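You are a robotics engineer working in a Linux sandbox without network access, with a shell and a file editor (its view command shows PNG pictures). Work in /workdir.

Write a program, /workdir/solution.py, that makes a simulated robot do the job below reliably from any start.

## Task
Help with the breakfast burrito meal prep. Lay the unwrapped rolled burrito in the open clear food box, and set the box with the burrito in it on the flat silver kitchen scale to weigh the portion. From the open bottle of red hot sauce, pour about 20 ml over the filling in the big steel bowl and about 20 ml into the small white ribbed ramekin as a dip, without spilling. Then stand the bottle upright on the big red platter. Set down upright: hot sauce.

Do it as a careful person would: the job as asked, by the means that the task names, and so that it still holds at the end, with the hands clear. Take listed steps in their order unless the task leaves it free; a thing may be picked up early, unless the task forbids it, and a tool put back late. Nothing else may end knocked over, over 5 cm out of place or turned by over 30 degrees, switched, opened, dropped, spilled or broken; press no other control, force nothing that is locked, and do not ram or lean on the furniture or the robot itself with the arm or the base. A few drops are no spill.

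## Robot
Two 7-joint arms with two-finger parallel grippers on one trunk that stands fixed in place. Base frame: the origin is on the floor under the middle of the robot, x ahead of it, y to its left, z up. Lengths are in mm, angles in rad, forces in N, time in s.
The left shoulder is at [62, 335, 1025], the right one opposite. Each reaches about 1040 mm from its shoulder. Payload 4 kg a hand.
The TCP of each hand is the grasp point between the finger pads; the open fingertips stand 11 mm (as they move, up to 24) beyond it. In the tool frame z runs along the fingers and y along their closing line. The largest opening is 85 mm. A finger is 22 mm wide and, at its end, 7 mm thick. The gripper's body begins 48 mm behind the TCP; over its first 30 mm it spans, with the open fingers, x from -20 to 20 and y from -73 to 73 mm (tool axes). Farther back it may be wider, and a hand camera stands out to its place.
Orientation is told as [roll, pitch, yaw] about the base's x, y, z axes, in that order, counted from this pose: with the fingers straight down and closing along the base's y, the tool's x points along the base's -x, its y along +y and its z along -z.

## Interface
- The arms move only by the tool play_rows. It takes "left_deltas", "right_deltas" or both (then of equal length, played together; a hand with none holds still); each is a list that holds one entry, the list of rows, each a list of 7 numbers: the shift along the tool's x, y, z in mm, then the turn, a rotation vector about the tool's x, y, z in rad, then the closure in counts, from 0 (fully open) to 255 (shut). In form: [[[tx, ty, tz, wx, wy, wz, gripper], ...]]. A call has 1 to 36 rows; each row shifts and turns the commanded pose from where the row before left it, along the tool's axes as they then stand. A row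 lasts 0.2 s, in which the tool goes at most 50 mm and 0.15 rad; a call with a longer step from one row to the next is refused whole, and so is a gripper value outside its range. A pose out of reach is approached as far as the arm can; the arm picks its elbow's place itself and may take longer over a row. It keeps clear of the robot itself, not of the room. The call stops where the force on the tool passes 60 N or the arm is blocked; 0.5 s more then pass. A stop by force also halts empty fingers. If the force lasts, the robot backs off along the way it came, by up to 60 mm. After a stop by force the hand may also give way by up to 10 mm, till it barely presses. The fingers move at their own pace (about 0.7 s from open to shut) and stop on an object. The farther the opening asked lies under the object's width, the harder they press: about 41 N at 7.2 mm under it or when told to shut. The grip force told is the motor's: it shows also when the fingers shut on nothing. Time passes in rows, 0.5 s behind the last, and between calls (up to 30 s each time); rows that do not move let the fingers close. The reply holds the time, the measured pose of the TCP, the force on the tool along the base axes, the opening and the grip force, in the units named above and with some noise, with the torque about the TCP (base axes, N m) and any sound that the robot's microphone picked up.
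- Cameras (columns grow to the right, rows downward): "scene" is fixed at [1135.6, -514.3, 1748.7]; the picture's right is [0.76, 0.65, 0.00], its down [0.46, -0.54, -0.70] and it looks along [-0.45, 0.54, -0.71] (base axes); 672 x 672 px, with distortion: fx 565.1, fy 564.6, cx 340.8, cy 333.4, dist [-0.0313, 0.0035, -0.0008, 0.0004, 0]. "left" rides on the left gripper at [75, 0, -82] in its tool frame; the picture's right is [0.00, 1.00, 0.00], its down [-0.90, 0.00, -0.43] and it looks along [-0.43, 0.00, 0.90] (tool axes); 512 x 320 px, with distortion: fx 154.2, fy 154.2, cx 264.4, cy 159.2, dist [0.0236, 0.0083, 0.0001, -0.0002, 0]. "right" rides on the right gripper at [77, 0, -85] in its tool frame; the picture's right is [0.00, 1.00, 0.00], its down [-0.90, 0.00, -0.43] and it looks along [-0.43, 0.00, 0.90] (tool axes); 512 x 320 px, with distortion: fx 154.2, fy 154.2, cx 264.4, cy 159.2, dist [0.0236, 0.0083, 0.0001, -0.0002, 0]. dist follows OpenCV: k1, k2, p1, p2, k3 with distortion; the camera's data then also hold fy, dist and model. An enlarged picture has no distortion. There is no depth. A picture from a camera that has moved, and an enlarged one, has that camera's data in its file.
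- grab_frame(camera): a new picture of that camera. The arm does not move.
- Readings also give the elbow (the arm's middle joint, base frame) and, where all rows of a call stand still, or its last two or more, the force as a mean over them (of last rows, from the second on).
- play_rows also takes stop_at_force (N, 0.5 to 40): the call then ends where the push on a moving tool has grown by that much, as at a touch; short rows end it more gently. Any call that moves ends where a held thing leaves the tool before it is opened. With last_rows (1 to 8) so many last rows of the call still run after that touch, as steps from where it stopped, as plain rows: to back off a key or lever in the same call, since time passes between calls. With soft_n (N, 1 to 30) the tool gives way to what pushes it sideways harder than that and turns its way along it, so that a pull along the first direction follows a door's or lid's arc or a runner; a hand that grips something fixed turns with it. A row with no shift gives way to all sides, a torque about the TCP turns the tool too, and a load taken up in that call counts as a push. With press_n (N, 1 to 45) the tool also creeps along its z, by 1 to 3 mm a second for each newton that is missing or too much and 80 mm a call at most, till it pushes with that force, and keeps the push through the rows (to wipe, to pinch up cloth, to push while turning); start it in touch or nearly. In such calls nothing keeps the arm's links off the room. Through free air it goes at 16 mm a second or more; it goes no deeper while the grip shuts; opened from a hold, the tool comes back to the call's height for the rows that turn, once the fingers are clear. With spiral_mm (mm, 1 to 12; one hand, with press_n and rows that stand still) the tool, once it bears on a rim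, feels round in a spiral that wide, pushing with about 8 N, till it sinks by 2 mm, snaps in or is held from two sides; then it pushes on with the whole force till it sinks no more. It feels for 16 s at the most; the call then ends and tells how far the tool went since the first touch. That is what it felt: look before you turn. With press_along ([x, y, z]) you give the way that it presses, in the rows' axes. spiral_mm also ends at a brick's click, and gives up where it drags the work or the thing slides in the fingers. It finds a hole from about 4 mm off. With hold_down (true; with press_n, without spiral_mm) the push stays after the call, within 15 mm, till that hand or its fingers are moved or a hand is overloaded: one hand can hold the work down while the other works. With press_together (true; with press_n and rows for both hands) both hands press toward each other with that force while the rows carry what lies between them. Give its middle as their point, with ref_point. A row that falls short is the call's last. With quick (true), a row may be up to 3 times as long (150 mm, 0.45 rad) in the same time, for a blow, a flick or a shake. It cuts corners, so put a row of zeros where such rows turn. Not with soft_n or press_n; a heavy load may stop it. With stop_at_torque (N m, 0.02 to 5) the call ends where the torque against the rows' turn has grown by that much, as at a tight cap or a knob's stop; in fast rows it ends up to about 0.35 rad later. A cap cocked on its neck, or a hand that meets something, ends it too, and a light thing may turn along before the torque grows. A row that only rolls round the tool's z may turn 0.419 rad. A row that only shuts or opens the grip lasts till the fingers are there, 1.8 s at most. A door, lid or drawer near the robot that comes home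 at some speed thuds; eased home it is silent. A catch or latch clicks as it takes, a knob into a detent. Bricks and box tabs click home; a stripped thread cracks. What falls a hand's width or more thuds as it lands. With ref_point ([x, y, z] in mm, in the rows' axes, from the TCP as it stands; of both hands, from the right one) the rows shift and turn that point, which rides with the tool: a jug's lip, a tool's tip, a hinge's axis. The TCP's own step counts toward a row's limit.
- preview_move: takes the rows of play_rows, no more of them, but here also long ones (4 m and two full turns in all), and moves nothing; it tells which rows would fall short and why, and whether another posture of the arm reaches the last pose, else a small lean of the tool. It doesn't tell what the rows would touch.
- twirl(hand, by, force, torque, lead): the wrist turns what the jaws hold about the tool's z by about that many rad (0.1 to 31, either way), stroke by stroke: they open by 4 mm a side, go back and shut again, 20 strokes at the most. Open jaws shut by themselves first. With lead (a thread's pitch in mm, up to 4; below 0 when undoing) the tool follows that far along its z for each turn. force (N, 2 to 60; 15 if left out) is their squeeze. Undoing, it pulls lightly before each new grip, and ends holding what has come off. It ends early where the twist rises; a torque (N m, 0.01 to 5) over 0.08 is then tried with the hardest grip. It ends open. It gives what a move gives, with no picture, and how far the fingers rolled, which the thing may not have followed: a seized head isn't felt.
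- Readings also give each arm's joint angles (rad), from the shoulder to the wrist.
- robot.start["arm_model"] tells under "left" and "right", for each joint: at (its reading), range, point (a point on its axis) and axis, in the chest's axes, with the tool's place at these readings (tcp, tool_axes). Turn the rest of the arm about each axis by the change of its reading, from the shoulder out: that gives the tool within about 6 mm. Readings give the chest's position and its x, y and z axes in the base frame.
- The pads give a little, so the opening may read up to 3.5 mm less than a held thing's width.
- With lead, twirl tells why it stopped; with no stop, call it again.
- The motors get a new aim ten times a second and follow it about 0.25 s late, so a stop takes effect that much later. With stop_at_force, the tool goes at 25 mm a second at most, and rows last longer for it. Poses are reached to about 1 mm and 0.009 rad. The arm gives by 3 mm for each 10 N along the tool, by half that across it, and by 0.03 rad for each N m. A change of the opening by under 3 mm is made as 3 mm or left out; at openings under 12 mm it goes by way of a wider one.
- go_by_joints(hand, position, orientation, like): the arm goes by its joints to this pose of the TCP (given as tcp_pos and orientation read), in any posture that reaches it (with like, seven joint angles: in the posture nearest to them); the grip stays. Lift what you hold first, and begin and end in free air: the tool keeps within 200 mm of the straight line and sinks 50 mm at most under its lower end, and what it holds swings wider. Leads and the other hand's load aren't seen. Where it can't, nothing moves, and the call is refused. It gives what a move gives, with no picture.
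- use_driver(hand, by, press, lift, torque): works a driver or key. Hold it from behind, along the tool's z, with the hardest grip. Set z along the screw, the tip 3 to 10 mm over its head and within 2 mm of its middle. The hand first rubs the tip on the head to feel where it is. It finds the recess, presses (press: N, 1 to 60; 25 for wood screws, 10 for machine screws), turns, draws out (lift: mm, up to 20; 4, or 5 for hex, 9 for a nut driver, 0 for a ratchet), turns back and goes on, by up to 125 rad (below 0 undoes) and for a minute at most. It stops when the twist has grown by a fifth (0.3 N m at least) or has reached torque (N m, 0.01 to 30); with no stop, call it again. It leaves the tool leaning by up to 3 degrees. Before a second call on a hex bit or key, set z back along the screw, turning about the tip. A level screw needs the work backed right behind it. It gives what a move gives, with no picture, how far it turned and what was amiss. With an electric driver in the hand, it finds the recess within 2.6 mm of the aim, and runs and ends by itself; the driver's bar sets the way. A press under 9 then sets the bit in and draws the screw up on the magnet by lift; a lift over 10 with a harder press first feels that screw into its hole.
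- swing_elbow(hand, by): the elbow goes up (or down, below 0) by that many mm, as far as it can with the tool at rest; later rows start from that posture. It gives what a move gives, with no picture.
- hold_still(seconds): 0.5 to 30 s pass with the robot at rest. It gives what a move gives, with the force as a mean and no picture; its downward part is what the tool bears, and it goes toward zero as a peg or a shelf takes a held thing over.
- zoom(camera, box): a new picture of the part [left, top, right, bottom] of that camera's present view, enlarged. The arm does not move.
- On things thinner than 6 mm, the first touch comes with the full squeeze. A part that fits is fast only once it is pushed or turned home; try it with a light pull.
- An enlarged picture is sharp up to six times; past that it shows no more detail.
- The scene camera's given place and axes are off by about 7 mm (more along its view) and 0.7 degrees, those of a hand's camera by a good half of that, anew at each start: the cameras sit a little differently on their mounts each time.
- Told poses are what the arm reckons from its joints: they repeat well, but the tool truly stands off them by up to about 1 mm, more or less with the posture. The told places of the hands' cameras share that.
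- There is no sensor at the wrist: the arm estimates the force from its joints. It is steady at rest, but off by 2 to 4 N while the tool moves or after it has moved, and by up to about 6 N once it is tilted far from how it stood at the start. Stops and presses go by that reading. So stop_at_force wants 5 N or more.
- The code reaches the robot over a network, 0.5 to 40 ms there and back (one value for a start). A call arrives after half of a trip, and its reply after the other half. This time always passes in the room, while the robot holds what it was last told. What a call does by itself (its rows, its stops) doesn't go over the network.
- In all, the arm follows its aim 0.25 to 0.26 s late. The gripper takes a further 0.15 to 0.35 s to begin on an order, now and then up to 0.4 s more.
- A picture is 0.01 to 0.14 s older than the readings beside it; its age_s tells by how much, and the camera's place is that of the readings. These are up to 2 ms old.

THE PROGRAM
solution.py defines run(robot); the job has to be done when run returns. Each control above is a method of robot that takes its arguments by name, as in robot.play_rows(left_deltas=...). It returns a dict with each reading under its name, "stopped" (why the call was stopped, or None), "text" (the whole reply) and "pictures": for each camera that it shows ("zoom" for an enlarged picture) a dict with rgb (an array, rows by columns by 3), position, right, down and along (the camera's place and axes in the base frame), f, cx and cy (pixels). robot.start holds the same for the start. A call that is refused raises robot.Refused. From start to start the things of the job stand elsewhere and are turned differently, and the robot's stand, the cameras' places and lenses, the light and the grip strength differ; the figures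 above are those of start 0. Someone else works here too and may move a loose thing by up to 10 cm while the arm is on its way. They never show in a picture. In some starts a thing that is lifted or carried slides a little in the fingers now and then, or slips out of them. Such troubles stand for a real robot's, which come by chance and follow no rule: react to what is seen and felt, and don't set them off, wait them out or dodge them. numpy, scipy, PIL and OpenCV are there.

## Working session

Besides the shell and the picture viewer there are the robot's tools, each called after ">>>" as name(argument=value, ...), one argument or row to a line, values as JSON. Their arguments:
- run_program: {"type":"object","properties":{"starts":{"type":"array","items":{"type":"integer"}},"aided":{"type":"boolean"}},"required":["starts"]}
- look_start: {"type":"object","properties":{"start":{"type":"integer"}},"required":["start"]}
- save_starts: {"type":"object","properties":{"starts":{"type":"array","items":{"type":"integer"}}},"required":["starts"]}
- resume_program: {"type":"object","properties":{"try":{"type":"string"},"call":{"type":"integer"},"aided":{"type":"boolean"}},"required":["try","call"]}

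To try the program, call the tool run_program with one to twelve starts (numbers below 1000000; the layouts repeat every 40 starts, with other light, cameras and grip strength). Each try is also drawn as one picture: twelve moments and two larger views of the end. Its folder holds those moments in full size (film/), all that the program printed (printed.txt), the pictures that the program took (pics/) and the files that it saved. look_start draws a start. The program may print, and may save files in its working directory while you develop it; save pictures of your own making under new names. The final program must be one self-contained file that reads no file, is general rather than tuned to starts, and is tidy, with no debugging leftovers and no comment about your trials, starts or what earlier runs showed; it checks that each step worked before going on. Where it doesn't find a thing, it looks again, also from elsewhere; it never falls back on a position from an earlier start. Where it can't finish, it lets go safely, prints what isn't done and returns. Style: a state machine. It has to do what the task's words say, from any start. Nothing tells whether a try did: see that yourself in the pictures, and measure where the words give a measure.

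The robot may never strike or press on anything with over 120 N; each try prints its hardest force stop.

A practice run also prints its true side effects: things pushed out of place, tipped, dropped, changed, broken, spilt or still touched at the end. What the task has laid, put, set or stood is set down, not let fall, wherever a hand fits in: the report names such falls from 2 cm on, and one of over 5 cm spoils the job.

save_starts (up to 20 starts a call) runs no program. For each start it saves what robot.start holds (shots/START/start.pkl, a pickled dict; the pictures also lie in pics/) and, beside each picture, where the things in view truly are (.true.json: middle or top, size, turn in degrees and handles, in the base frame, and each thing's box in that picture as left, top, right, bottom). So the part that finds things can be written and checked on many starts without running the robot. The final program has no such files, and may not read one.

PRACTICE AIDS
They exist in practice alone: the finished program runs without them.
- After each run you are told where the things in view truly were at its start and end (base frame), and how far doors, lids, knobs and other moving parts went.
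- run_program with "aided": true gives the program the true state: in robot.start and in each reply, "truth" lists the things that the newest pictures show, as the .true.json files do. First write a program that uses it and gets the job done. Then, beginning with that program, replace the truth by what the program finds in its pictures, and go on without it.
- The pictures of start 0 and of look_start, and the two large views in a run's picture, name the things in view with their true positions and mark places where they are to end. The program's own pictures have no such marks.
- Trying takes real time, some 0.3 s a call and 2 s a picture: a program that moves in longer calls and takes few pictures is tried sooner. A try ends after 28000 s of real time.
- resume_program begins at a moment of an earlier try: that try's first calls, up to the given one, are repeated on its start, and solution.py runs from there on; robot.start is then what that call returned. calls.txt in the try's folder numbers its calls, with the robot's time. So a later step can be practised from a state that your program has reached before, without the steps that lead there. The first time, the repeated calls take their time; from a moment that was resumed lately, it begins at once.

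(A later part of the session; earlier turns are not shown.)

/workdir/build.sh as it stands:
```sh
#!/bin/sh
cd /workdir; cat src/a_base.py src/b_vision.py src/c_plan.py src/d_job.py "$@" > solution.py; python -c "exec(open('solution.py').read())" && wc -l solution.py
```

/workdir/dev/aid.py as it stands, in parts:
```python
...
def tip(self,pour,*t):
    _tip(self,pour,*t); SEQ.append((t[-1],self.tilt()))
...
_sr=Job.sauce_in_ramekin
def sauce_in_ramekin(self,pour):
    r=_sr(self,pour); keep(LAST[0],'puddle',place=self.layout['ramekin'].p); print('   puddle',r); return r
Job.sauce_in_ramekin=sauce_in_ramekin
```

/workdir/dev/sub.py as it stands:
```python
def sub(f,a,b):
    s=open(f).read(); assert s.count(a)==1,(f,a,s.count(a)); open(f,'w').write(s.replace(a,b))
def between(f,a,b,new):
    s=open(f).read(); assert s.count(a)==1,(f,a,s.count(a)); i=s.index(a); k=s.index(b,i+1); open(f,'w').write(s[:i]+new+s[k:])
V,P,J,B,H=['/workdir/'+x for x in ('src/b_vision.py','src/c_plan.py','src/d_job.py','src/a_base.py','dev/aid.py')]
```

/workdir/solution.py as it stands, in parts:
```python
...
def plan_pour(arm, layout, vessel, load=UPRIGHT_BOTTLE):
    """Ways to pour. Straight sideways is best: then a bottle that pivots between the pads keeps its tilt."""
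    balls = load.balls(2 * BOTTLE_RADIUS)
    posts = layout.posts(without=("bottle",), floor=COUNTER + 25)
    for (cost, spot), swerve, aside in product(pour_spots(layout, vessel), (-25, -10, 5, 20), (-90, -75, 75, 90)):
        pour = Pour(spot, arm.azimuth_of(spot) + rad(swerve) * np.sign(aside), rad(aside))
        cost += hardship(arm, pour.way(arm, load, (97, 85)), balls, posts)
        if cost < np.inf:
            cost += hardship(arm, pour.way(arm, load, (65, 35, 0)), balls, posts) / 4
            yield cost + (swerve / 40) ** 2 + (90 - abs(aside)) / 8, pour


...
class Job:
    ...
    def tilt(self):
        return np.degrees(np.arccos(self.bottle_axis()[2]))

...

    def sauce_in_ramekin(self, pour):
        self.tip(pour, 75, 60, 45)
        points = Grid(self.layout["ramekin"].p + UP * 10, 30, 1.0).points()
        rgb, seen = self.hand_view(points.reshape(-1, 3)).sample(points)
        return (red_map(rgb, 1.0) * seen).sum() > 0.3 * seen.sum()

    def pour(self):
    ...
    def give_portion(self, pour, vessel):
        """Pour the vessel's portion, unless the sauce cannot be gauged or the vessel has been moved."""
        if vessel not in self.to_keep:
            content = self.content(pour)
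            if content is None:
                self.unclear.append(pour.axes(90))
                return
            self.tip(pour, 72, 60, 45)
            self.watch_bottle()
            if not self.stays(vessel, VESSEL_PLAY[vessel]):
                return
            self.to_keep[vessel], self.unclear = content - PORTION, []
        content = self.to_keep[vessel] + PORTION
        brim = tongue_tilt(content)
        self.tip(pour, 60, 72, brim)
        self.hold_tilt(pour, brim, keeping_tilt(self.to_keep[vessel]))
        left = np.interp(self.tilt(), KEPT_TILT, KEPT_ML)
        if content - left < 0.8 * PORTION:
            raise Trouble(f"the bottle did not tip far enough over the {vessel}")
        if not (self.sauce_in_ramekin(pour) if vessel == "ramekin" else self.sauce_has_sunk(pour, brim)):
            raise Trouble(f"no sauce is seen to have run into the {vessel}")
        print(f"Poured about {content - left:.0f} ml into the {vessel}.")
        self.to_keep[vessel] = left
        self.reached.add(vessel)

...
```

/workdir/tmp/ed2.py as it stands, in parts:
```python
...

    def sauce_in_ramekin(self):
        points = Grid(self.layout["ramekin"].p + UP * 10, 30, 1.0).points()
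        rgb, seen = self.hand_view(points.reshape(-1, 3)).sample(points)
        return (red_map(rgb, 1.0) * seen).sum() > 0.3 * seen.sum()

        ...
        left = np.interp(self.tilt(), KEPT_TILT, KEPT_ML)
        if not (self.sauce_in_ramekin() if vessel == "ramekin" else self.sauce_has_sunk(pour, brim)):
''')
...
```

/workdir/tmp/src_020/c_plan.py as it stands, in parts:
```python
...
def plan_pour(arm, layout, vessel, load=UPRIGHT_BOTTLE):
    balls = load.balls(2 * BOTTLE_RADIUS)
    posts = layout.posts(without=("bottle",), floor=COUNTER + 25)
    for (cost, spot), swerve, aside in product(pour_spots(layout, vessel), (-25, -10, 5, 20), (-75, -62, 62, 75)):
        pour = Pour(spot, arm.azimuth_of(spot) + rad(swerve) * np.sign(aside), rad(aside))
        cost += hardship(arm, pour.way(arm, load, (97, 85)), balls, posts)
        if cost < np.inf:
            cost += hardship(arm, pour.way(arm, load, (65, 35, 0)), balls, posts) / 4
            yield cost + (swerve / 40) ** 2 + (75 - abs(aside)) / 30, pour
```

```bash
cd /workdir/dev; python - <<'E'
from sub import *
sub(P,'''    """Ways to pour. Straight sideways is best: then a bottle that pivots between the pads keeps its tilt."""\n''','')
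sub(P,'(-90, -75, 75, 90)','(-75, -62, 62, 75)')
sub(P,'(90 - abs(aside)) / 8','(75 - abs(aside)) / 30')
sub(J,'''    def sauce_in_ramekin(self, pour):
        self.tip(pour, 75, 60, 45)
''','''    def sauce_in_ramekin(self):
''')
sub(J,'self.sauce_in_ramekin(pour)','self.sauce_in_ramekin()')
sub(H,'def sauce_in_ramekin(self,pour):\n    r=_sr(self,pour)','def sauce_in_ramekin(self):\n    r=_sr(self)')
E
cd ..; ./build.sh dev/aid.py dev/w.py; diff runs/034_start0/solution.py solution.py && echo same; ./build.sh; cp solution.py v/plain_034.py; cat src/a_base.py
```

```text
1730 solution.py
same
1581 solution.py
"""Burrito meal prep: box the burrito, weigh it, pour two portions of hot sauce.

Lengths are in mm and in the base frame. Angles are in rad, except the bottle's
tilt while pouring, which is in degrees.
"""
from collections import Counter
from contextlib import suppress
from enum import Enum, auto
from itertools import chain, product
from operator import itemgetter
from typing import NamedTuple

import cv2
import numpy as np
from scipy.spatial.transform import Rotation

# ------------------------------------------------------------------ the things

COUNTER = 910.0
PLATTER_FLOOR, PLATTER_RIM = 914.0, 934.0
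PLATTER_FLAT = 135.0                    # radius of its level middle
SCALE_SIZE, PAN = (220.0, 170.0), 928.0
PAN_OFFSET = 18.0                       # from the scale's middle, away from its display
BOX_RIM, BOX_FLOOR, BOX_HEIGHT = (162.0, 90.0), (130.0, 58.0), 61.0
BOX_DRAFT = np.radians(7)
BURRITO_SIZE, BURRITO_HEIGHT = (105.0, 47.0), 39.0
BOWL_RADIUS, BOWL_RIM, FILLING = 157.0, 1015.0, 985.0
SPOON_REACH, SPOON_TOP = 215.0, 1045.0  # how far its handle stands out of the bowl
RAMEKIN_RADIUS, RAMEKIN_HEIGHT = 45.0, 46.0
BOTTLE_RADIUS, BOTTLE_HEIGHT = 23.0, 183.0
COLLAR_HEIGHT, COLLAR_RADIUS = 166.0, 13.1
NAMES = ("platter", "bowl", "scale", "ramekin", "burrito", "bottle", "box")

# The bottle's content in ml: what it keeps back at a tilt, and what it holds
# when the sauce creeps to within TONGUE_GAP of the collar at a tilt.
KEPT_TILT = (80.0, 86.0, 89.0, 91.0, 93.0, 95.0, 97.0, 99.2, 104.0, 112.0)
KEPT_ML = (140.0, 97.0, 72.0, 54.4, 39.0, 26.5, 17.3, 11.3, 4.0, 0.0)
TONGUE_TILT = (76.0, 84.0, 87.0, 89.0, 92.0, 95.0, 102.0)
TONGUE_ML = (140.0, 96.0, 74.2, 61.0, 43.2, 28.7, 7.0)
TONGUE_GAP = 21.0
PORTION = 20.0

# ------------------------------------------------------------------- the robot

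SIDES = {"left": 1, "right": -1}
UPPER_ARM, FOREARM, WRIST_TO_TCP = 420.8, 314.4, 309.5
FULL_OPENING = 85.0
FINGERS_DOWN = np.diag([-1.0, 1.0, -1.0])
CAMERA_MOUNT = np.array([76.0, 0.0, -83.0])
# Balls (x, y, z, radius) in tool axes that fill the hand behind its fingers.
HAND_BALLS = np.array([
    [0, 53, -60, 20], [0, -53, -60, 20], [0, 0, -95, 38], [0, 0, -160, 46], [0, 0, -235, 46],
    [0, 0, -310, 50], [-38, 0, -105, 27], [80, 0, -100, 24], [55, 0, -150, 30]], float)

UP = np.array([0.0, 0.0, 1.0])
rad = np.radians


class Trouble(Exception):
    """A step did not go as it should."""


class FellShort(Trouble):
    """An arm did not get as far as it was told to."""


class Refusal(Trouble):
    """The robot refused a call or broke it off."""


def tongue_tilt(content):
    return np.interp(content, TONGUE_ML[::-1], TONGUE_TILT[::-1])


def keeping_tilt(content):
    return np.interp(content, KEPT_ML[::-1], KEPT_TILT[::-1])


# -------------------------------------------------------------------- geometry

def heading(angle):
    return np.array([np.cos(angle), np.sin(angle), 0.0])


def bearing(vector):
    return np.arctan2(vector[1], vector[0])


def flat_distance(a, b):
    return np.hypot(a[0] - b[0], a[1] - b[1])


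def at_height(point, z):
    return np.array([point[0], point[1], z])


def wrap(angle, period=2 * np.pi):
    return (angle + period / 2) % period - period / 2


def about(axis, angle):
    return cv2.Rodrigues(np.asarray(axis, float) * angle)[0]


def turn_between(a, b):
    """The rotation vector, in the axes a, that leads to the axes b."""
    return Rotation.from_matrix(a.T @ b).as_rotvec()


def count_alike(axes, others, angle):
    """How many of the other axes lie within the angle of these."""
    return sum(np.linalg.norm(turn_between(axes, other)) < angle for other in others)


def tool_axes(azimuth, pitch):
    """Fingers along the azimuth and pitched down, closing level, camera on top."""
    z = heading(azimuth) * np.cos(pitch) - UP * np.sin(pitch)
    y = heading(azimuth - np.pi / 2)
    return np.column_stack([np.cross(y, z), y, z])


def oblong(size, corner, spacing):
    """Points round a rectangle with rounded corners, and the outward normals there."""
    angles = np.concatenate([np.linspace(k, k + 1, 24) for k in range(4)]) * np.pi / 2
    quarters = np.repeat([[1, 1], [-1, 1], [-1, -1], [1, -1]], 24, axis=0)
    ring = quarters * (np.array(size) / 2 - corner) + corner * np.c_[np.cos(angles), np.sin(angles)]
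    ring, angles = np.vstack([ring, ring[:1]]), np.append(angles, 2 * np.pi)
    run = np.append(0, np.cumsum(np.linalg.norm(np.diff(ring, axis=0), axis=1)))
    stops = np.linspace(0, run[-1], int(run[-1] / spacing), endpoint=False)
    x, y, normal = (np.interp(stops, run, values) for values in (ring[:, 0], ring[:, 1], angles))
    return np.c_[x, y, 0 * x], np.c_[np.cos(normal), np.sin(normal), 0 * x]


class Place(NamedTuple):
    """Where a thing is: the middle of its foot, and the direction of its length."""
    p: np.ndarray
    yaw: float = 0.0

    def at(self, local):
        return self.p + np.asarray(local, float) @ about(UP, self.yaw).T


class Pose(NamedTuple):
    """The TCP and the tool's axes."""
    p: np.ndarray
    R: np.ndarray

    def at(self, local):
        return self.p + np.asarray(local, float) @ self.R.T

    def local(self, point):
        return (point - self.p) @ self.R

    def moved(self, shift):
        return Pose(self.p + shift, self.R)

    def back(self, distance):
        return self.moved(-distance * self.R[:, 2])

    def toward(self, other, part):
        return Pose(self.p + part * (other.p - self.p),
                    self.R @ about(turn_between(self.R, other.R), part))

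    def carrying(self, source, goal):
        """The pose that brings a thing, gripped like this at source, to goal."""
        turn = about(UP, goal.yaw - source.yaw)
        return Pose(goal.p + turn @ (self.p - source.p), turn @ self.R)


# -------------------------------------------------------------------- the arms

class Link:
    """The robot, with its latest readings."""

    def __init__(self, robot):
        self.robot = robot
        self.readings = robot.start

    def call(self, control, **arguments):
        try:
            return getattr(self.robot, control)(**arguments)
        except self.robot.Refused as refusal:
            with suppress(self.robot.Refused):      # an arm may have moved all the same
                self.readings = self.robot.hold_still(seconds=0.5)
            raise Refusal(f"{control} was refused: {refusal}") from None

    def act(self, control, **arguments):
        self.readings = self.call(control, **arguments)
        return self.readings["stopped"]

    def wait(self, seconds):
        """Stay still, in short calls, so that little is lost if one is broken off."""
        for _ in range(int(np.ceil(seconds / 1.6))):
            with suppress(Refusal):
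                self.act("hold_still", seconds=1.1)     # the robot adds 0.5 s

    def picture(self, camera, box=None):
        if box is None:
            return self.call("grab_frame", camera=camera)["pictures"][camera]
        return self.call("zoom", camera=camera, box=[int(edge) for edge in box])["pictures"]["zoom"]


class Arm:
    """One arm: what it can reach, and how it is moved."""

    def __init__(self, link, side):
        self.link, self.side, self.sign = link, side, SIDES[side]
        self.shoulder = np.array([60.0, 330.0 * self.sign, 1025.0])
        self.aim = self.pose
        self.closure = 0

    def reading(self, name):
        return self.link.readings[f"{self.side}_{name}"]

    @property
    def pose(self):
        turn = Rotation.from_euler("xyz", self.reading("orientation")).as_matrix()
        return Pose(np.array(self.reading("tcp_pos"), float), turn @ FINGERS_DOWN)

    @property
    def commanded(self):
        """The pose from which rows count: the last aim, unless the TCP is measured to have drifted from it."""
        drift = self.pose.p - self.aim.p
        return self.aim.moved(drift) if np.linalg.norm(drift) > 1.8 else self.aim

    def azimuth_of(self, point):
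        return bearing(point - self.shoulder)

    def stretch(self, pose):
        return np.linalg.norm(pose.back(WRIST_TO_TCP).p - self.shoulder)

    def joints(self, pose):
        """Joint angles for a pose, with the elbow up and the forearm least twisted."""
        wrist = pose.back(WRIST_TO_TCP).p - self.shoulder
        cosine = (wrist @ wrist - UPPER_ARM ** 2 - FOREARM ** 2) / (2 * UPPER_ARM * FOREARM)
        elbow = np.arccos(np.clip(cosine, -1, 1))
        lift = (np.arctan2(np.hypot(*wrist[:2]), wrist[2])
                - np.arctan2(FOREARM * np.sin(elbow), UPPER_ARM + FOREARM * np.cos(elbow)))
        rest = (about(UP, bearing(wrist)) @ about([0, 1, 0], lift + elbow)).T @ pose.R @ about(UP, np.pi)
        twist = wrap(np.arctan2(rest[1, 2], rest[0, 2]), np.pi)
        rest = about(UP, -twist) @ rest
        bend, roll = np.arctan2(rest[0, 2], rest[2, 2]), np.arctan2(rest[1, 0], rest[1, 1])
        return np.array([-self.sign * bearing(wrist), lift, 0.0, elbow,
                         self.sign * twist, bend, self.sign * roll])

    def wound_up(self):
        """Whether the shoulder has turned so far from its plain posture that its range may run out."""
        return abs(self.reading("joint angles")[0] - self.joints(self.aim)[0]) > 1.6

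    def strain(self, pose):
        """Near 0 for an easy pose, about 1 for a hard one, infinite out of reach."""
        stretch = self.stretch(pose)
        if not 270 < stretch < 725:
            return np.inf
        bend, roll = np.abs(self.joints(pose)[5:])
        if bend > 1.95 or roll > 2.8:
            return np.inf
        return (max(0, stretch - 640) / 70) ** 2 + (max(0, bend - 1.6) / 0.3) ** 2

    def within_reach(self, pose):
        """The pose, drawn in toward the shoulder as far as is needed to reach it."""
        wrist = pose.back(WRIST_TO_TCP).p - self.shoulder
        excess = np.hypot(*wrist[:2]) - np.sqrt(max(0, 726 ** 2 - wrist[2] ** 2))
        return pose.moved(-max(0, excess) * heading(bearing(wrist)))

    def row(self, a, b):
        return [*map(float, a.local(b.p)), *map(float, turn_between(a.R, b.R)), self.closure]

    def rows(self, way, step, turn):
        """Rows from the commanded pose through the poses of the way, eased at both ends."""
        way = [self.commanded, *way]
        spans = [max(np.linalg.norm(b.p - a.p) / step, np.linalg.norm(turn_between(a.R, b.R)) / turn, 1e-6)
                 for a, b in zip(way, way[1:])]
        marks = np.append(0, np.cumsum(spans))
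        count = 1 if marks[-1] < 0.5 else int(np.ceil(marks[-1])) + 2
        pace = np.minimum(3, np.minimum(np.arange(1, count + 1), np.arange(count, 0, -1)))
        poses = [way[0]]
        for index in np.interp(np.cumsum(pace) / pace.sum() * marks[-1], marks, range(len(way))):
            leg = min(int(index), len(spans) - 1)
            poses.append(way[leg].toward(way[leg + 1], index - leg))
        return [self.row(a, b) for a, b in zip(poses, poses[1:])]

    def can_follow(self, way):
        way = [self.commanded, *way]
        rows = [self.row(a, b) for a, b in zip(way, way[1:])]
        try:
            reply = self.link.robot.preview_move(**{f"{self.side}_deltas": [rows]})
        except self.link.robot.Refused:
            return False
        return "fall short" not in reply["text"]

    def play(self, rows, **options):
        """Play the rows; tell why they were stopped, if they were."""
        for first in range(0, len(rows), 36):
            try:
                stopped = self.link.act("play_rows", **{f"{self.side}_deltas": [rows[first:first + 36]]}, **options)
            except Refusal:
                self.aim = self.pose
                raise
            if stopped:
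                self.aim = self.pose
                return stopped
        return None

    def glide(self, *way, step=35.0, turn=0.11):
        """Go through the poses in straight lines."""
        rows, self.aim = self.rows(way, step, turn), way[-1]
        stopped = self.play(rows)
        if stopped:
            raise Trouble(f"the {self.side} arm stopped: {stopped}")
        if np.linalg.norm(self.pose.p - self.aim.p) > 8:
            self.aim = self.pose
            raise FellShort(f"the {self.side} arm fell short of its aim")

    def feel(self, goal, step=5.0, force=8.0):
        """Go toward the pose until something is touched; tell how much of the way is left."""
        rows, self.aim = self.rows([goal], step, 0.05), goal
        self.play(rows, stop_at_force=force)
        return np.linalg.norm(self.pose.p - goal.p)

    def swing(self, goal):
        """Go to a pose in free air by the joints."""
        orientation = Rotation.from_matrix(goal.R @ FINGERS_DOWN).as_euler("xyz")
        try:
            stopped = self.link.act("go_by_joints", hand=self.side, position=goal.p.tolist(),
                                    orientation=orientation.tolist(), like=self.joints(goal).tolist())
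        finally:
            self.aim = self.pose
        if stopped:
            raise Trouble(f"the {self.side} arm stopped: {stopped}")

    def set_opening(self, width):
        """Ask for an opening; the fingers take it with the next rows."""
        self.closure = int(round(255 * (1 - width / FULL_OPENING)))

    def grip(self, width):
        self.set_opening(width)
        self.play([[0, 0, 0, 0, 0, 0, self.closure]])
```

```bash
cd /workdir; cat src/c_plan.py
```

```text
# -------------------------------------------------------------------- planning

BOX_OPENING, LOADED_OPENING, BURRITO_OPENING = 40.0, 28.0, 72.0
BOTTLE_PITCH, BOTTLE_GRIP = rad(15), 80.0
SAG = 0.11      # how far a held thing may hang down, for each mm from the grip
FOOTPRINTS = {  # upright posts that cover a thing: along its length, radius, height
    "platter": [(0, 205, PLATTER_RIM - COUNTER)],
    "bowl": [(0, BOWL_RADIUS + 3, BOWL_RIM - COUNTER)]
    + [(r, 18, spoon_height(r) - COUNTER) for r in np.linspace(120, SPOON_REACH - 15, 5)],
    "scale": [(x, 102, PAN - COUNTER + 3) for x in (-35, 35)],
    "ramekin": [(0, RAMEKIN_RADIUS, RAMEKIN_HEIGHT)],
    "burrito": [(x, 26, BURRITO_HEIGHT + 2) for x in (-28, 0, 28)],
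    "bottle": [(0, BOTTLE_RADIUS, BOTTLE_HEIGHT)],
    "box": [(x, 49, BOX_HEIGHT) for x in (-38, 0, 38)],
}


def hand_balls(opening):
    fingers = [[0, side * (opening / 2 + y), z, radius]
               for side in (1, -1) for y, z, radius in ((4, 10, 11), (10, -20, 15))]
    return np.vstack([HAND_BALLS, fingers])


class Load(NamedTuple):
    """A thing in the hand: the grasp, and the place from which it was taken."""
    name: str
    grasp: Pose
    source: Place

    def pose_for(self, place):
        return self.grasp.carrying(self.source, place)

    def point(self, height):
        """A point over the thing's foot, in tool axes."""
        return self.grasp.local(self.source.p + UP * height)

    def balls(self, opening):
        """Balls in tool axes that stand for the hand and the thing."""
        if self.name == "bottle":
            centres = np.outer((20, 50, 80, 110, 145, 170), UP)
            radii = np.where(centres[:, 2] < 115, BOTTLE_RADIUS, COLLAR_RADIUS + 2)
        else:
            centres = oblong(BOX_RIM if self.name == "box" else BURRITO_SIZE, 15, 30)[0]
            centres[:, 2] -= SAG * flat_distance(self.source.at(centres).T, self.grasp.p)
            radii = np.zeros(len(centres))
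        return np.vstack([hand_balls(opening), np.c_[self.grasp.local(self.source.at(centres)), radii]])

    def slid(self, rise):
        """The load once it has slid up between the pads by that much."""
        return self._replace(grasp=self.grasp.moved(-rise * UP))


UPRIGHT_BOTTLE = Load("bottle", Pose(UP * BOTTLE_GRIP, tool_axes(0, BOTTLE_PITCH)), Place(np.zeros(3)))


class Layout(dict):
    """The last seen place of each thing that stands somewhere."""

    def settled(self, name, place):
        """The place, at the height of what the thing would stand on there."""
        z = COUNTER
        if name in ("box", "burrito", "bottle"):
            for base, radius, top in (("platter", 180, PLATTER_FLOOR), ("scale", 90, PAN)):
                if base in self and flat_distance(place.p, self[base].p) < radius:
                    z = top
        return Place(at_height(place.p, z), place.yaw)

    def is_free(self, name, points):
        """Whether a thing that has not been handled yet could be at each of the points."""
        earlier = () if name == "burrito" else NAMES[:NAMES.index(name)]
        others = Layout({other: self[other] for other in earlier if other in self})
        free = np.ones(points.shape[:-1], bool)
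        for x, y, radius, _ in others.posts()[1:]:
            free &= np.hypot(points[..., 0] - x, points[..., 1] - y) > radius + (20 if radius > 50 else 0)
        return free

    def boxed(self):
        """Whether the burrito lies in the box."""
        box = self["box"]
        along, across, _ = np.abs((self["burrito"].p - box.p) @ about(UP, box.yaw))
        return along < 35 and across < 22 and abs(wrap(self["burrito"].yaw - box.yaw, np.pi)) < rad(30)

    def pan(self):
        return at_height(self["scale"].at([PAN_OFFSET, 0, 0]), PAN)

    def posts(self, without=(), floor=COUNTER):
        """What is in the way, as rows of x, y, radius and top."""
        posts = [[0, 0, 1e5, floor]]
        for name, place in self.items():
            if name not in without:
                posts += [[*place.at([x, 0, 0])[:2], radius, place.p[2] + height]
                          for x, radius, height in FOOTPRINTS[name]]
        return np.array(posts)

    def with_(self, **places):
        return Layout({**self, **places})


def clearance(pose, balls, posts):
    centres = pose.at(balls[:, :3])[:, None]
    beside = np.maximum(0, np.linalg.norm(centres[..., :2] - posts[:, :2], axis=-1) - posts[:, 2])
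    return (np.hypot(beside, np.maximum(0, centres[..., 2] - posts[:, 3])) - balls[:, 3:]).min()


def hardship(arm, poses, balls, posts):
    """The cost of poses by how near they come to the arm's limits and to other things."""
    total = 0.0
    for pose in poses:
        total += arm.strain(pose)
        gap = clearance(pose, balls, posts) if total < np.inf else 0
        if gap <= 0:
            return np.inf
        total += 3 * max(0, 1 - gap / 22) ** 2
    return total


def cheapest(options, what):
    """Of (cost, option) pairs, the option of least cost."""
    cost, option = min(options, key=itemgetter(0), default=(np.inf, None))
    if cost == np.inf:
        raise Trouble(f"found no way to {what}")
    return option


def route(arm, goal, balls, posts, margin):
    """The lowest way up, across and down to the goal that stays clear by the margin."""
    start = arm.aim
    for z in np.arange(max(start.p[2], goal.p[2]), 1400, 8):
        a, b = (arm.within_reach(Pose(at_height(pose.p, z), pose.R)) for pose in (start, goal))
        if all(clearance(a.toward(b, part), balls, posts) >= margin for part in np.linspace(0, 1, 25)):
            return [a, b, goal]
    raise Trouble("found no free way")


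def look_pose(arm, point, swerve=0.0):
    """A pose whose camera looks steeply down on the point, past the fingers."""
    azimuth = arm.azimuth_of(point) + swerve
    axes = tool_axes(azimuth, rad(48))
    camera = at_height(point, max(point[2] + 270, 1250)) - 130 * heading(azimuth)
    return arm.within_reach(Pose(camera - axes @ CAMERA_MOUNT, axes))


def overview_pose(arm, point):
    """A pose whose camera looks straight down from high over the point."""
    axes = tool_axes(arm.azimuth_of(point), rad(60))
    return arm.within_reach(Pose(at_height(point, COUNTER + 490) - axes @ CAMERA_MOUNT, axes))


def rest_pose(arm):
    azimuth = arm.sign * rad(55)
    return Pose(at_height(arm.shoulder + 400 * heading(azimuth), 1230), tool_axes(azimuth, rad(65)))


def box_pinches(box, walls, pitches):
    """Poses that pinch the middle of a wall at the rim, leaning with the wall."""
    for wall, way, pitch in product(walls, (1, -1), pitches):
        outward = box.yaw + wall * np.pi / 2
        axes = about(heading(outward + np.pi / 2), BOX_DRAFT) @ tool_axes(outward + way * np.pi / 2, rad(pitch))
        height = BOX_HEIGHT + np.interp(pitch, (50, 65), (-4, 2))
        yield pitch, Pose(box.p + heading(outward) * (BOX_RIM[wall % 2] / 2 - 4) + UP * height, axes)


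def burrito_grasps(burrito):
    for way, pitch in product((0, np.pi), (72, 65, 58)):
        yield pitch, Pose(burrito.p + UP * 33, tool_axes(burrito.yaw + way, rad(pitch)))


def laying_poses(grasp, box):
    """The poses that hold the burrito as deep in the box as leaves the fingers room to open."""
    depth = np.interp(np.degrees(np.arcsin(-grasp.R[2, 2])), (58, 72), (9, 11.5))
    for way in (0, np.pi):
        turn = about(UP, box.yaw + way - bearing(grasp.R[:, 2]))
        yield Pose(box.p + UP * (BOX_HEIGHT - depth), turn @ grasp.R)


def plan_box_pinch(arm, layout, loaded):
    posts = layout.posts(without=("box", "burrito") if loaded else ("box",))
    walls, pitches = ((1, 3), (78, 70, 62, 54)) if loaded else (range(4), (70, 60, 50, 42, 35))
    for pitch, pinch in box_pinches(layout["box"], walls, pitches):
        cost = hardship(arm, [pinch, pinch.moved(UP * 30)], hand_balls(BOX_OPENING), posts)
        yield cost + ((pitches[0] - pitch) / 25) ** 2, pinch


def plan_burrito_grasp(arm, layout):
    posts = layout.posts(without=("burrito", "platter"))
    for pitch, grasp in burrito_grasps(layout["burrito"]):
        cost = hardship(arm, [grasp], hand_balls(BURRITO_OPENING), posts) + ((72 - pitch) / 12) ** 2
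        yield cost + min(arm.strain(pose) for pose in laying_poses(grasp, layout["box"])), grasp


def plan_stage(arm, layout, load):
    """Places for the box on the platter, from which the burrito is best laid into it."""
    middle, burrito = at_height(layout["platter"].p, PLATTER_FLOOR), layout["burrito"]
    floor = oblong(BOX_FLOOR, 14, 20)[0]
    posts = layout.posts(without=("platter",))
    balls = load.balls(BOX_OPENING)
    away = bearing(middle - burrito.p)
    for distance, aside, yaw in product((20, 45, 70), (-0.7, 0, 0.7), rad(np.arange(0, 360, 15))):
        place = Place(middle + distance * heading(away + aside), yaw)
        overhang = np.linalg.norm(place.at(floor) - middle, axis=1).max() - PLATTER_FLAT
        pose = load.pose_for(place)
        cost = hardship(arm, [pose.moved(UP * 36)], balls, posts) if overhang < 0 else np.inf
        if cost < np.inf:
            cost += min(option[0] for option in plan_burrito_grasp(arm, layout.with_(box=place)))
            cost += 0.5 * wrap(bearing(pose.R[:, 2]) - arm.azimuth_of(middle)) ** 2
            yield cost + max(0, 1 + overhang / 30) ** 2, place


def plan_weighing(arm, layout, load):
    posts = layout.posts(without=("scale",))
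    for quarter in range(4):
        place = Place(layout.pan(), layout["scale"].yaw + quarter * np.pi / 2)
        pose = load.pose_for(place)
        cost = hardship(arm, [pose], hand_balls(LOADED_OPENING), posts)
        yield cost + 0.5 * wrap(bearing(pose.R[:, 2]) - arm.azimuth_of(place.p)) ** 2, place


def plan_bottle_grasp(arm, layout, foot):
    """Level grasps of the bottle at that place, with room to come in and to lift."""
    posts = layout.posts(without=("bottle",))
    for swerve in rad(np.arange(-90, 91, 10)):
        grasp = Pose(foot + UP * BOTTLE_GRIP, tool_axes(arm.azimuth_of(foot) + swerve, BOTTLE_PITCH))
        cost = hardship(arm, [grasp, grasp.back(40), grasp.back(75)], hand_balls(FULL_OPENING), posts)
        cost += hardship(arm, [grasp.moved(UP * rise) for rise in (30, 60)], hand_balls(2 * BOTTLE_RADIUS), posts)
        yield cost + 2 * swerve ** 2, grasp


class Pour(NamedTuple):
    """A way to tip the bottle so that its mouth comes down over a spot."""
    spot: np.ndarray
    azimuth: float      # of the fingers while the bottle is upright
    aside: float        # from that azimuth to the direction in which the bottle tips

    def axes(self, tilt):
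        return about(heading(self.azimuth + self.aside + np.pi / 2), rad(tilt)) @ tool_axes(self.azimuth, BOTTLE_PITCH)

    def pose(self, tilt, load):
        axes, tilt, ahead = self.axes(tilt), rad(tilt), self.azimuth + self.aside
        short = 8 + (BOTTLE_HEIGHT - BOTTLE_GRIP) * (1 - np.sin(min(tilt, np.pi / 2)))
        rise = (BOTTLE_HEIGHT - 25) * max(0, np.cos(tilt))
        return Pose(self.spot - short * heading(ahead) + rise * UP - axes @ load.point(BOTTLE_HEIGHT), axes)

    def way(self, arm, load, tilts):
        return [arm.within_reach(self.pose(tilt, load)) if tilt < 60 else self.pose(tilt, load) for tilt in tilts]


def pour_spots(layout, vessel):
    """Points over the vessel for the bottle's mouth, as (cost, point)."""
    place = layout[vessel]
    if vessel == "ramekin":
        return [(rise / 40, place.p + UP * (100 + rise)) for rise in (0, 20, 40, 70)]
    spots = [(radius, place.yaw + off) for radius in (50, 75) for off in rad(np.arange(45, 316, 22.5))]
    return [(rise / 40 + radius / 100, at_height(place.p + radius * heading(angle), BOWL_RIM + 65 + rise))
            for radius, angle in spots for rise in (0, 15, 35) if radius * abs(wrap(angle - place.yaw)) > 55]


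def plan_pour(arm, layout, vessel, load=UPRIGHT_BOTTLE):
    balls = load.balls(2 * BOTTLE_RADIUS)
    posts = layout.posts(without=("bottle",), floor=COUNTER + 25)
    for (cost, spot), swerve, aside in product(pour_spots(layout, vessel), (-25, -10, 5, 20), (-75, -62, 62, 75)):
        pour = Pour(spot, arm.azimuth_of(spot) + rad(swerve) * np.sign(aside), rad(aside))
        cost += hardship(arm, pour.way(arm, load, (97, 85)), balls, posts)
        if cost < np.inf:
            cost += hardship(arm, pour.way(arm, load, (65, 35, 0)), balls, posts) / 4
            yield cost + (swerve / 40) ** 2 + (75 - abs(aside)) / 30, pour
```

```bash
cd /workdir; sed -n 1,330p src/d_job.py
```

```text
# --------------------------------------------------------------------- the job

class State(Enum):
    SURVEY = auto()
    CHOOSE = auto()
    TAKE_BOX = auto()
    STAGE_BOX = auto()
    TAKE_BURRITO = auto()
    LAY_BURRITO = auto()
    WEIGH_BOX = auto()
    TAKE_BOTTLE = auto()
    POUR = auto()
    STAND_BOTTLE = auto()
    INSPECT = auto()
    RECOVER = auto()
    FINISH = auto()


GOALS = {
    "boxed": "lay the burrito in the box",
    "weighed": "set the box on the scale",
    "bowl": "pour sauce over the filling",
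    "ramekin": "pour sauce into the ramekin",
    "stood": "stand the bottle on the platter",
}
MOST_TROUBLES, MOST_VISITS = 20, 16
FREE_AIR = COUNTER + 290
VESSEL_PLAY = {"bowl": 30, "ramekin": 12}      # how far each may be from where the pour is aimed
OVERVIEWS = [[(-110, -280), (-110, 280)], [(60, -200), (60, 200), (-200, 0)]]   # ahead and left of the platter


class Job:
    def __init__(self, robot):
        self.link = Link(robot)
        self.arms = [Arm(self.link, side) for side in SIDES]
        self.mounts = {arm: (self.link.picture(arm.side), arm.pose) for arm in self.arms}
        self.mount_errors = {arm: mount_error(View(picture), pose) for arm, (picture, pose) in self.mounts.items()}
        self.arm = self.arms[0]         # the one that works
        self.resting = set()
        self.layout = Layout()
        self.leads = {}                 # for each thing, other places where it may be
        self.load = None
        self.tried = []                 # tool axes of the grasps that have come to nothing since the last good one
        self.reached = set()            # goals, and "staged" once the box stands by the burrito
        self.to_keep = {}               # for each vessel, the ml to stay in the bottle after its portion
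        self.unclear = []               # tool axes of the pours in which the sauce could not be made out

    def run(self):
        state, visits = State.SURVEY, Counter()
        while state is not State.FINISH:
            visits[state] += 1
            if state not in (State.CHOOSE, State.RECOVER) and visits[state] > MOST_VISITS:
                break
            try:
                state = getattr(self, state.name.lower())()
            except Trouble as trouble:
                print(f"{state.name}: {trouble}")
                state = State.RECOVER if visits[State.RECOVER] < MOST_TROUBLES else State.FINISH
        self.finish()

    # ---- moving

    def use(self, arm):
        """Work with this arm, the other being out of its way."""
        for other in self.arms:
            if other is not arm and other not in self.resting:
                self.travel(rest_pose(other), other)
                self.resting.add(other)
        self.resting.discard(arm)
        self.arm = arm

    def nearer_arm(self, point):
        return min(self.arms, key=lambda arm: flat_distance(arm.shoulder, point) - 350 * (arm is self.arm))

    def best_arm(self, plan, what):
        """The arm and the option that a plan rates best, the working arm being preferred."""
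        return cheapest(((cost + 1.5 * (arm is not self.arm), (arm, option))
                         for arm in self.arms for cost, option in plan(arm)), what)

    def travel(self, goal, arm=None):
        """Take the empty hand to a pose, over whatever stands between."""
        arm = arm or self.arm
        way = route(arm, goal, hand_balls(FULL_OPENING), self.layout.posts(floor=COUNTER + 70), 30)
        now, then = np.array(arm.reading("joint angles")), arm.joints(goal)
        plain = now[5] * then[5] > 0 and abs(now[6] - then[6]) < 2.8 and not arm.wound_up()
        if plain and arm.can_follow(way):
            with suppress(FellShort):
                arm.glide(*way)
                if not arm.wound_up():
                    return
        start, end = (arm.within_reach(Pose(at_height(pose.p, max(pose.p[2], FREE_AIR)), pose.R))
                      for pose in (arm.aim, goal))
        if start.p[2] > arm.aim.p[2] + 5:
            with suppress(FellShort):
                arm.glide(start)
        try:
            arm.swing(end)
        except Trouble:
            arm.swing(rest_pose(arm))
            arm.swing(end)
        if np.linalg.norm(end.p - goal.p) > 1:
            arm.glide(goal)

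    def carry(self, goal):
        """Take the load to a pose, low over whatever stands between."""
        balls = self.load.balls(self.arm.reading("width"))
        self.arm.glide(*route(self.arm, goal, balls, self.layout.posts(floor=COUNTER + 12), 14), step=25, turn=0.08)
        self.check_hold()

    def holding(self):
        width, force = self.arm.reading("width"), self.arm.reading("gripper_force")
        least, most = {"box": (3, 16), "burrito": (24, 50), "bottle": (15, 49)}[self.load.name]
        return least < width < most and force > 1.5

    def check_hold(self):
        if not self.holding():
            raise Trouble(f"the {self.load.name} is not in the fingers")

    def lift(self, name, height):
        """Raise the thing that the fingers have closed on."""
        self.load = Load(name, self.arm.aim, self.layout.pop(name))
        self.check_hold()
        self.arm.glide(self.arm.aim.moved(UP * height), step=8)
        self.check_hold()
        self.tried = []

    def lower(self, place, slack=14.0):
        """Bring the load down on a place, till it is felt to stand; it may hang lower than thought by the slack."""
        pose = self.load.pose_for(place)
        if self.arm.aim.p[2] > pose.p[2] + slack:
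            self.arm.glide(pose.moved(UP * slack), step=10)
        if self.arm.feel(pose.moved(UP * -1.5), step=3) > slack + 2:
            raise Trouble(f"something is under the {self.load.name}")

    def release(self, place, opening, retreat):
        self.layout[self.load.name], self.load = place, None
        self.arm.grip(opening)
        self.arm.glide(*retreat(self.arm.aim), step=15)

    # ---- seeing

    def hand_view(self, points):
        """What the working hand's camera shows round the points."""
        arm, (picture, pose) = self.arm, self.mounts[self.arm]
        view = View(self.link.picture(arm.side, Camera(picture, (pose, arm.pose)).box_round(points)))
        view.position += arm.pose.R @ self.mount_errors[arm]
        view.hide_gripper(arm.pose, arm.reading("width"))
        if self.load and self.load.name == "burrito":
            ring = self.load.source.at(oblong(np.add(BURRITO_SIZE, 10), 15, 10)[0])
            view.hide(arm.pose.at(self.load.grasp.local(np.vstack([ring + UP * 10, ring + UP * BURRITO_HEIGHT]))))
        return view

    def survey_from(self, spots):
        """Look down from spots round the platter, and note where each thing seems to be."""
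        views = [View(self.link.picture("scene"))]
        self.note_leads("platter", views + [View(picture) for picture, _ in self.mounts.values()])
        platter = self.leads["platter"][0].p
        for spot in spots:
            point = Place(platter, bearing(platter)).at([*spot, 0])
            self.use(min(self.arms, key=lambda arm: flat_distance(arm.shoulder, point)))
            self.travel(overview_pose(self.arm, point))
            ahead = Place(point, self.arm.azimuth_of(point))
            views.append(self.hand_view(ahead.at([(x, y, 0) for x in (-100, 650) for y in (-330, 330)])))
        return views

    def note_leads(self, name, views):
        grid = Grid(np.array([600, 0, COUNTER]) if name == "platter" else self.layout["platter"].p, 160, 4.0)
        finds = [candidates(view, name, grid, lambda points: self.layout.is_free(name, points)) for view in views]
        self.leads[name] = [self.layout.settled(name, place) for place in ranked(finds)]

    def sight(self, name, guess=None, radius=120):
        """Look for the thing near a guess or its known place, from where the hand is; tell if it is there."""
        place = guess or self.layout[name]
        reach = radius + max(abs(x) + size for x, size, _ in FOOTPRINTS[name][:3])
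        top = max(height for _, _, height in FOOTPRINTS[name])
        view = self.hand_view(np.vstack([place.p + oblong((2 * reach,) * 2, reach, 60)[0] + UP * z for z in (0, top)]))
        score, found = fit(view, name, place, radius)
        if self.layout.settled(name, found).p[2] != place.p[2]:
            score, found = fit(view, name, self.layout.settled(name, found), 20)
        expected = guess is None and flat_distance(found.p, place.p) < 15
        if score < MODELS[name].enough * (0.7 if expected else 1):
            return False
        if name == "bowl":
            found = Place(found.p, place.yaw if self.load else spoon_bearing(view, found))
        self.layout[name] = found
        return True

    def burrito_in_box(self):
        return self.sight("burrito", self.layout["box"], 30) and self.layout.boxed()

    def guesses(self, name):
        """Places at which to look for the thing, each with a side from which to look."""
        if name in self.layout:
            place = self.layout[name]
            yield from ((place, rad(swerve)) for swerve in (0, 45, -45))
        for spots in OVERVIEWS:
            self.note_leads(name, self.survey_from(spots))
            yield from ((place, 0) for place in self.leads[name][:3])

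    def locate(self, name):
        """Find the thing from close by, with an empty hand."""
        for guess, swerve in self.guesses(name):
            self.use(self.nearer_arm(guess.p))
            self.arm.set_opening(FULL_OPENING)
            self.travel(look_pose(self.arm, guess.p, swerve))
            if self.sight(name, guess):
                return
        raise Trouble(f"the {name} was not found")

    def stays(self, name, distance=15.0, turn=rad(8)):
        """Look at the thing again; tell if it is still about where it was seen."""
        before = self.layout[name]
        if not self.sight(name):
            raise Trouble(f"the {name} is no longer in sight")
        after, period = self.layout[name], MODELS[name].period
        if flat_distance(before.p, after.p) > distance or (period and abs(after.yaw - before.yaw) > turn):
            return False
        if self.load:       # it hides a part of the thing, so the earlier look was the better one
            self.layout[name] = before
        return True

    def approach(self, name, plan, opening, hover):
        """Bring a hand before the thing, following it if it is moved; give the pose that grips it."""
        def fresh(arm):
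            for cost, grasp in plan(arm):
                yield cost + count_alike(grasp.R, self.tried, 0.3), grasp

        for _ in range(4):
            before = self.layout[name]
            arm, grasp = self.best_arm(fresh, f"grip the {name}")
            self.tried.append(grasp.R)
            self.use(arm)
            arm.set_opening(opening)
            self.travel(hover(grasp))
            if self.stays(name):
                return grasp.carrying(before, self.layout[name])
            self.tried.pop()
        raise Trouble(f"the {name} does not stay in its place")

    def edge_to(self, name, goal, early=5.0):
        """Go slowly to a pose near the thing; come back from a touch that is too early."""
        start = self.arm.aim
        if self.arm.feel(goal) > early:
            self.arm.glide(start, step=15)
            raise Trouble(f"the hand met something on the way to the {name}")

    def close_in(self, name, grasp, early=5.0):
        self.arm.glide(grasp.back(45), step=15)
        self.edge_to(name, grasp, early)

    # ---- the states

    def survey(self):
        views = self.survey_from(OVERVIEWS[0])
        for name in NAMES:
            self.note_leads(name, views)
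            self.layout[name] = self.leads[name][0]
        self.layout["bowl"] = Place(self.layout["bowl"].p, spoon_bearing(
            min(views, key=lambda view: np.linalg.norm(view.position - self.layout["bowl"].p)), self.layout["bowl"]))
        return State.CHOOSE

    def choose(self):
        if len(self.layout) < len(NAMES):
            return State.SURVEY
        if "boxed" not in self.reached:
            return State.TAKE_BURRITO if "staged" in self.reached else State.TAKE_BOX
        if "weighed" not in self.reached:
            return State.TAKE_BOX
        if self.vessels() or "stood" not in self.reached:
            return State.TAKE_BOTTLE
        return State.INSPECT

    def vessels(self):
        return [vessel for vessel in ("bowl", "ramekin") if vessel not in self.reached]

    def take_box(self):
        loaded = "boxed" in self.reached
        for name in ("scale", "box") if loaded else ("burrito", "platter", "box"):
            self.locate(name)
        if loaded and not self.burrito_in_box():
            self.reached.discard("boxed")
            raise Trouble("the burrito is not in the box")
        pinch = self.approach("box", lambda arm: plan_box_pinch(arm, self.layout, loaded),
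                              LOADED_OPENING if loaded else BOX_OPENING, lambda pose: pose.back(75).moved(UP * 15))
        self.close_in("box", pinch)
        self.arm.grip(0)
        self.lift("box", 25)
        return State.WEIGH_BOX if loaded else State.STAGE_BOX

    def set_box(self, place, opening):
        self.lower(place, slack=31)
        self.release(place, opening, lambda pose: [pose.back(75).moved(UP * 15)])
        if not self.stays("box", 25, rad(15)):
            raise Trouble("the box is not where it was set down")

    def stage_box(self):
        place = cheapest(plan_stage(self.arm, self.layout, self.load), "set the box by the burrito")
        self.carry(self.load.pose_for(place).moved(UP * 36))
        self.set_box(place, BOX_OPENING)
        self.reached.add("staged")
        return State.CHOOSE

    def take_burrito(self):
        for name in ("box", "burrito"):
            self.locate(name)
        if self.layout.boxed():
            self.reached.add("boxed")
            return State.CHOOSE
        grasp = self.approach("burrito", lambda arm: plan_burrito_grasp(arm, self.layout),
                              BURRITO_OPENING, lambda pose: pose.back(80))
        self.close_in("burrito", grasp, early=10)
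        for width in (44.4, 38.0, 34.8, 31.6):
            self.arm.grip(width)
            if width < 40 and self.arm.reading("gripper_force") > 3:
                break
        self.lift("burrito", 30)
        return State.LAY_BURRITO

    def lay_burrito(self):
        for _ in range(4):
            box = self.layout["box"]
            pose = cheapest(((self.arm.strain(pose) + np.linalg.norm(turn_between(self.arm.aim.R, pose.R)), pose)
                             for pose in laying_poses(self.load.grasp, box)), "reach into the box")
            self.carry(pose.moved(UP * 66 - 45 * heading(bearing(pose.R[:, 2]))))
            if self.stays("box", 9):
                break
        else:
            raise Trouble("the box does not stay in its place")
```

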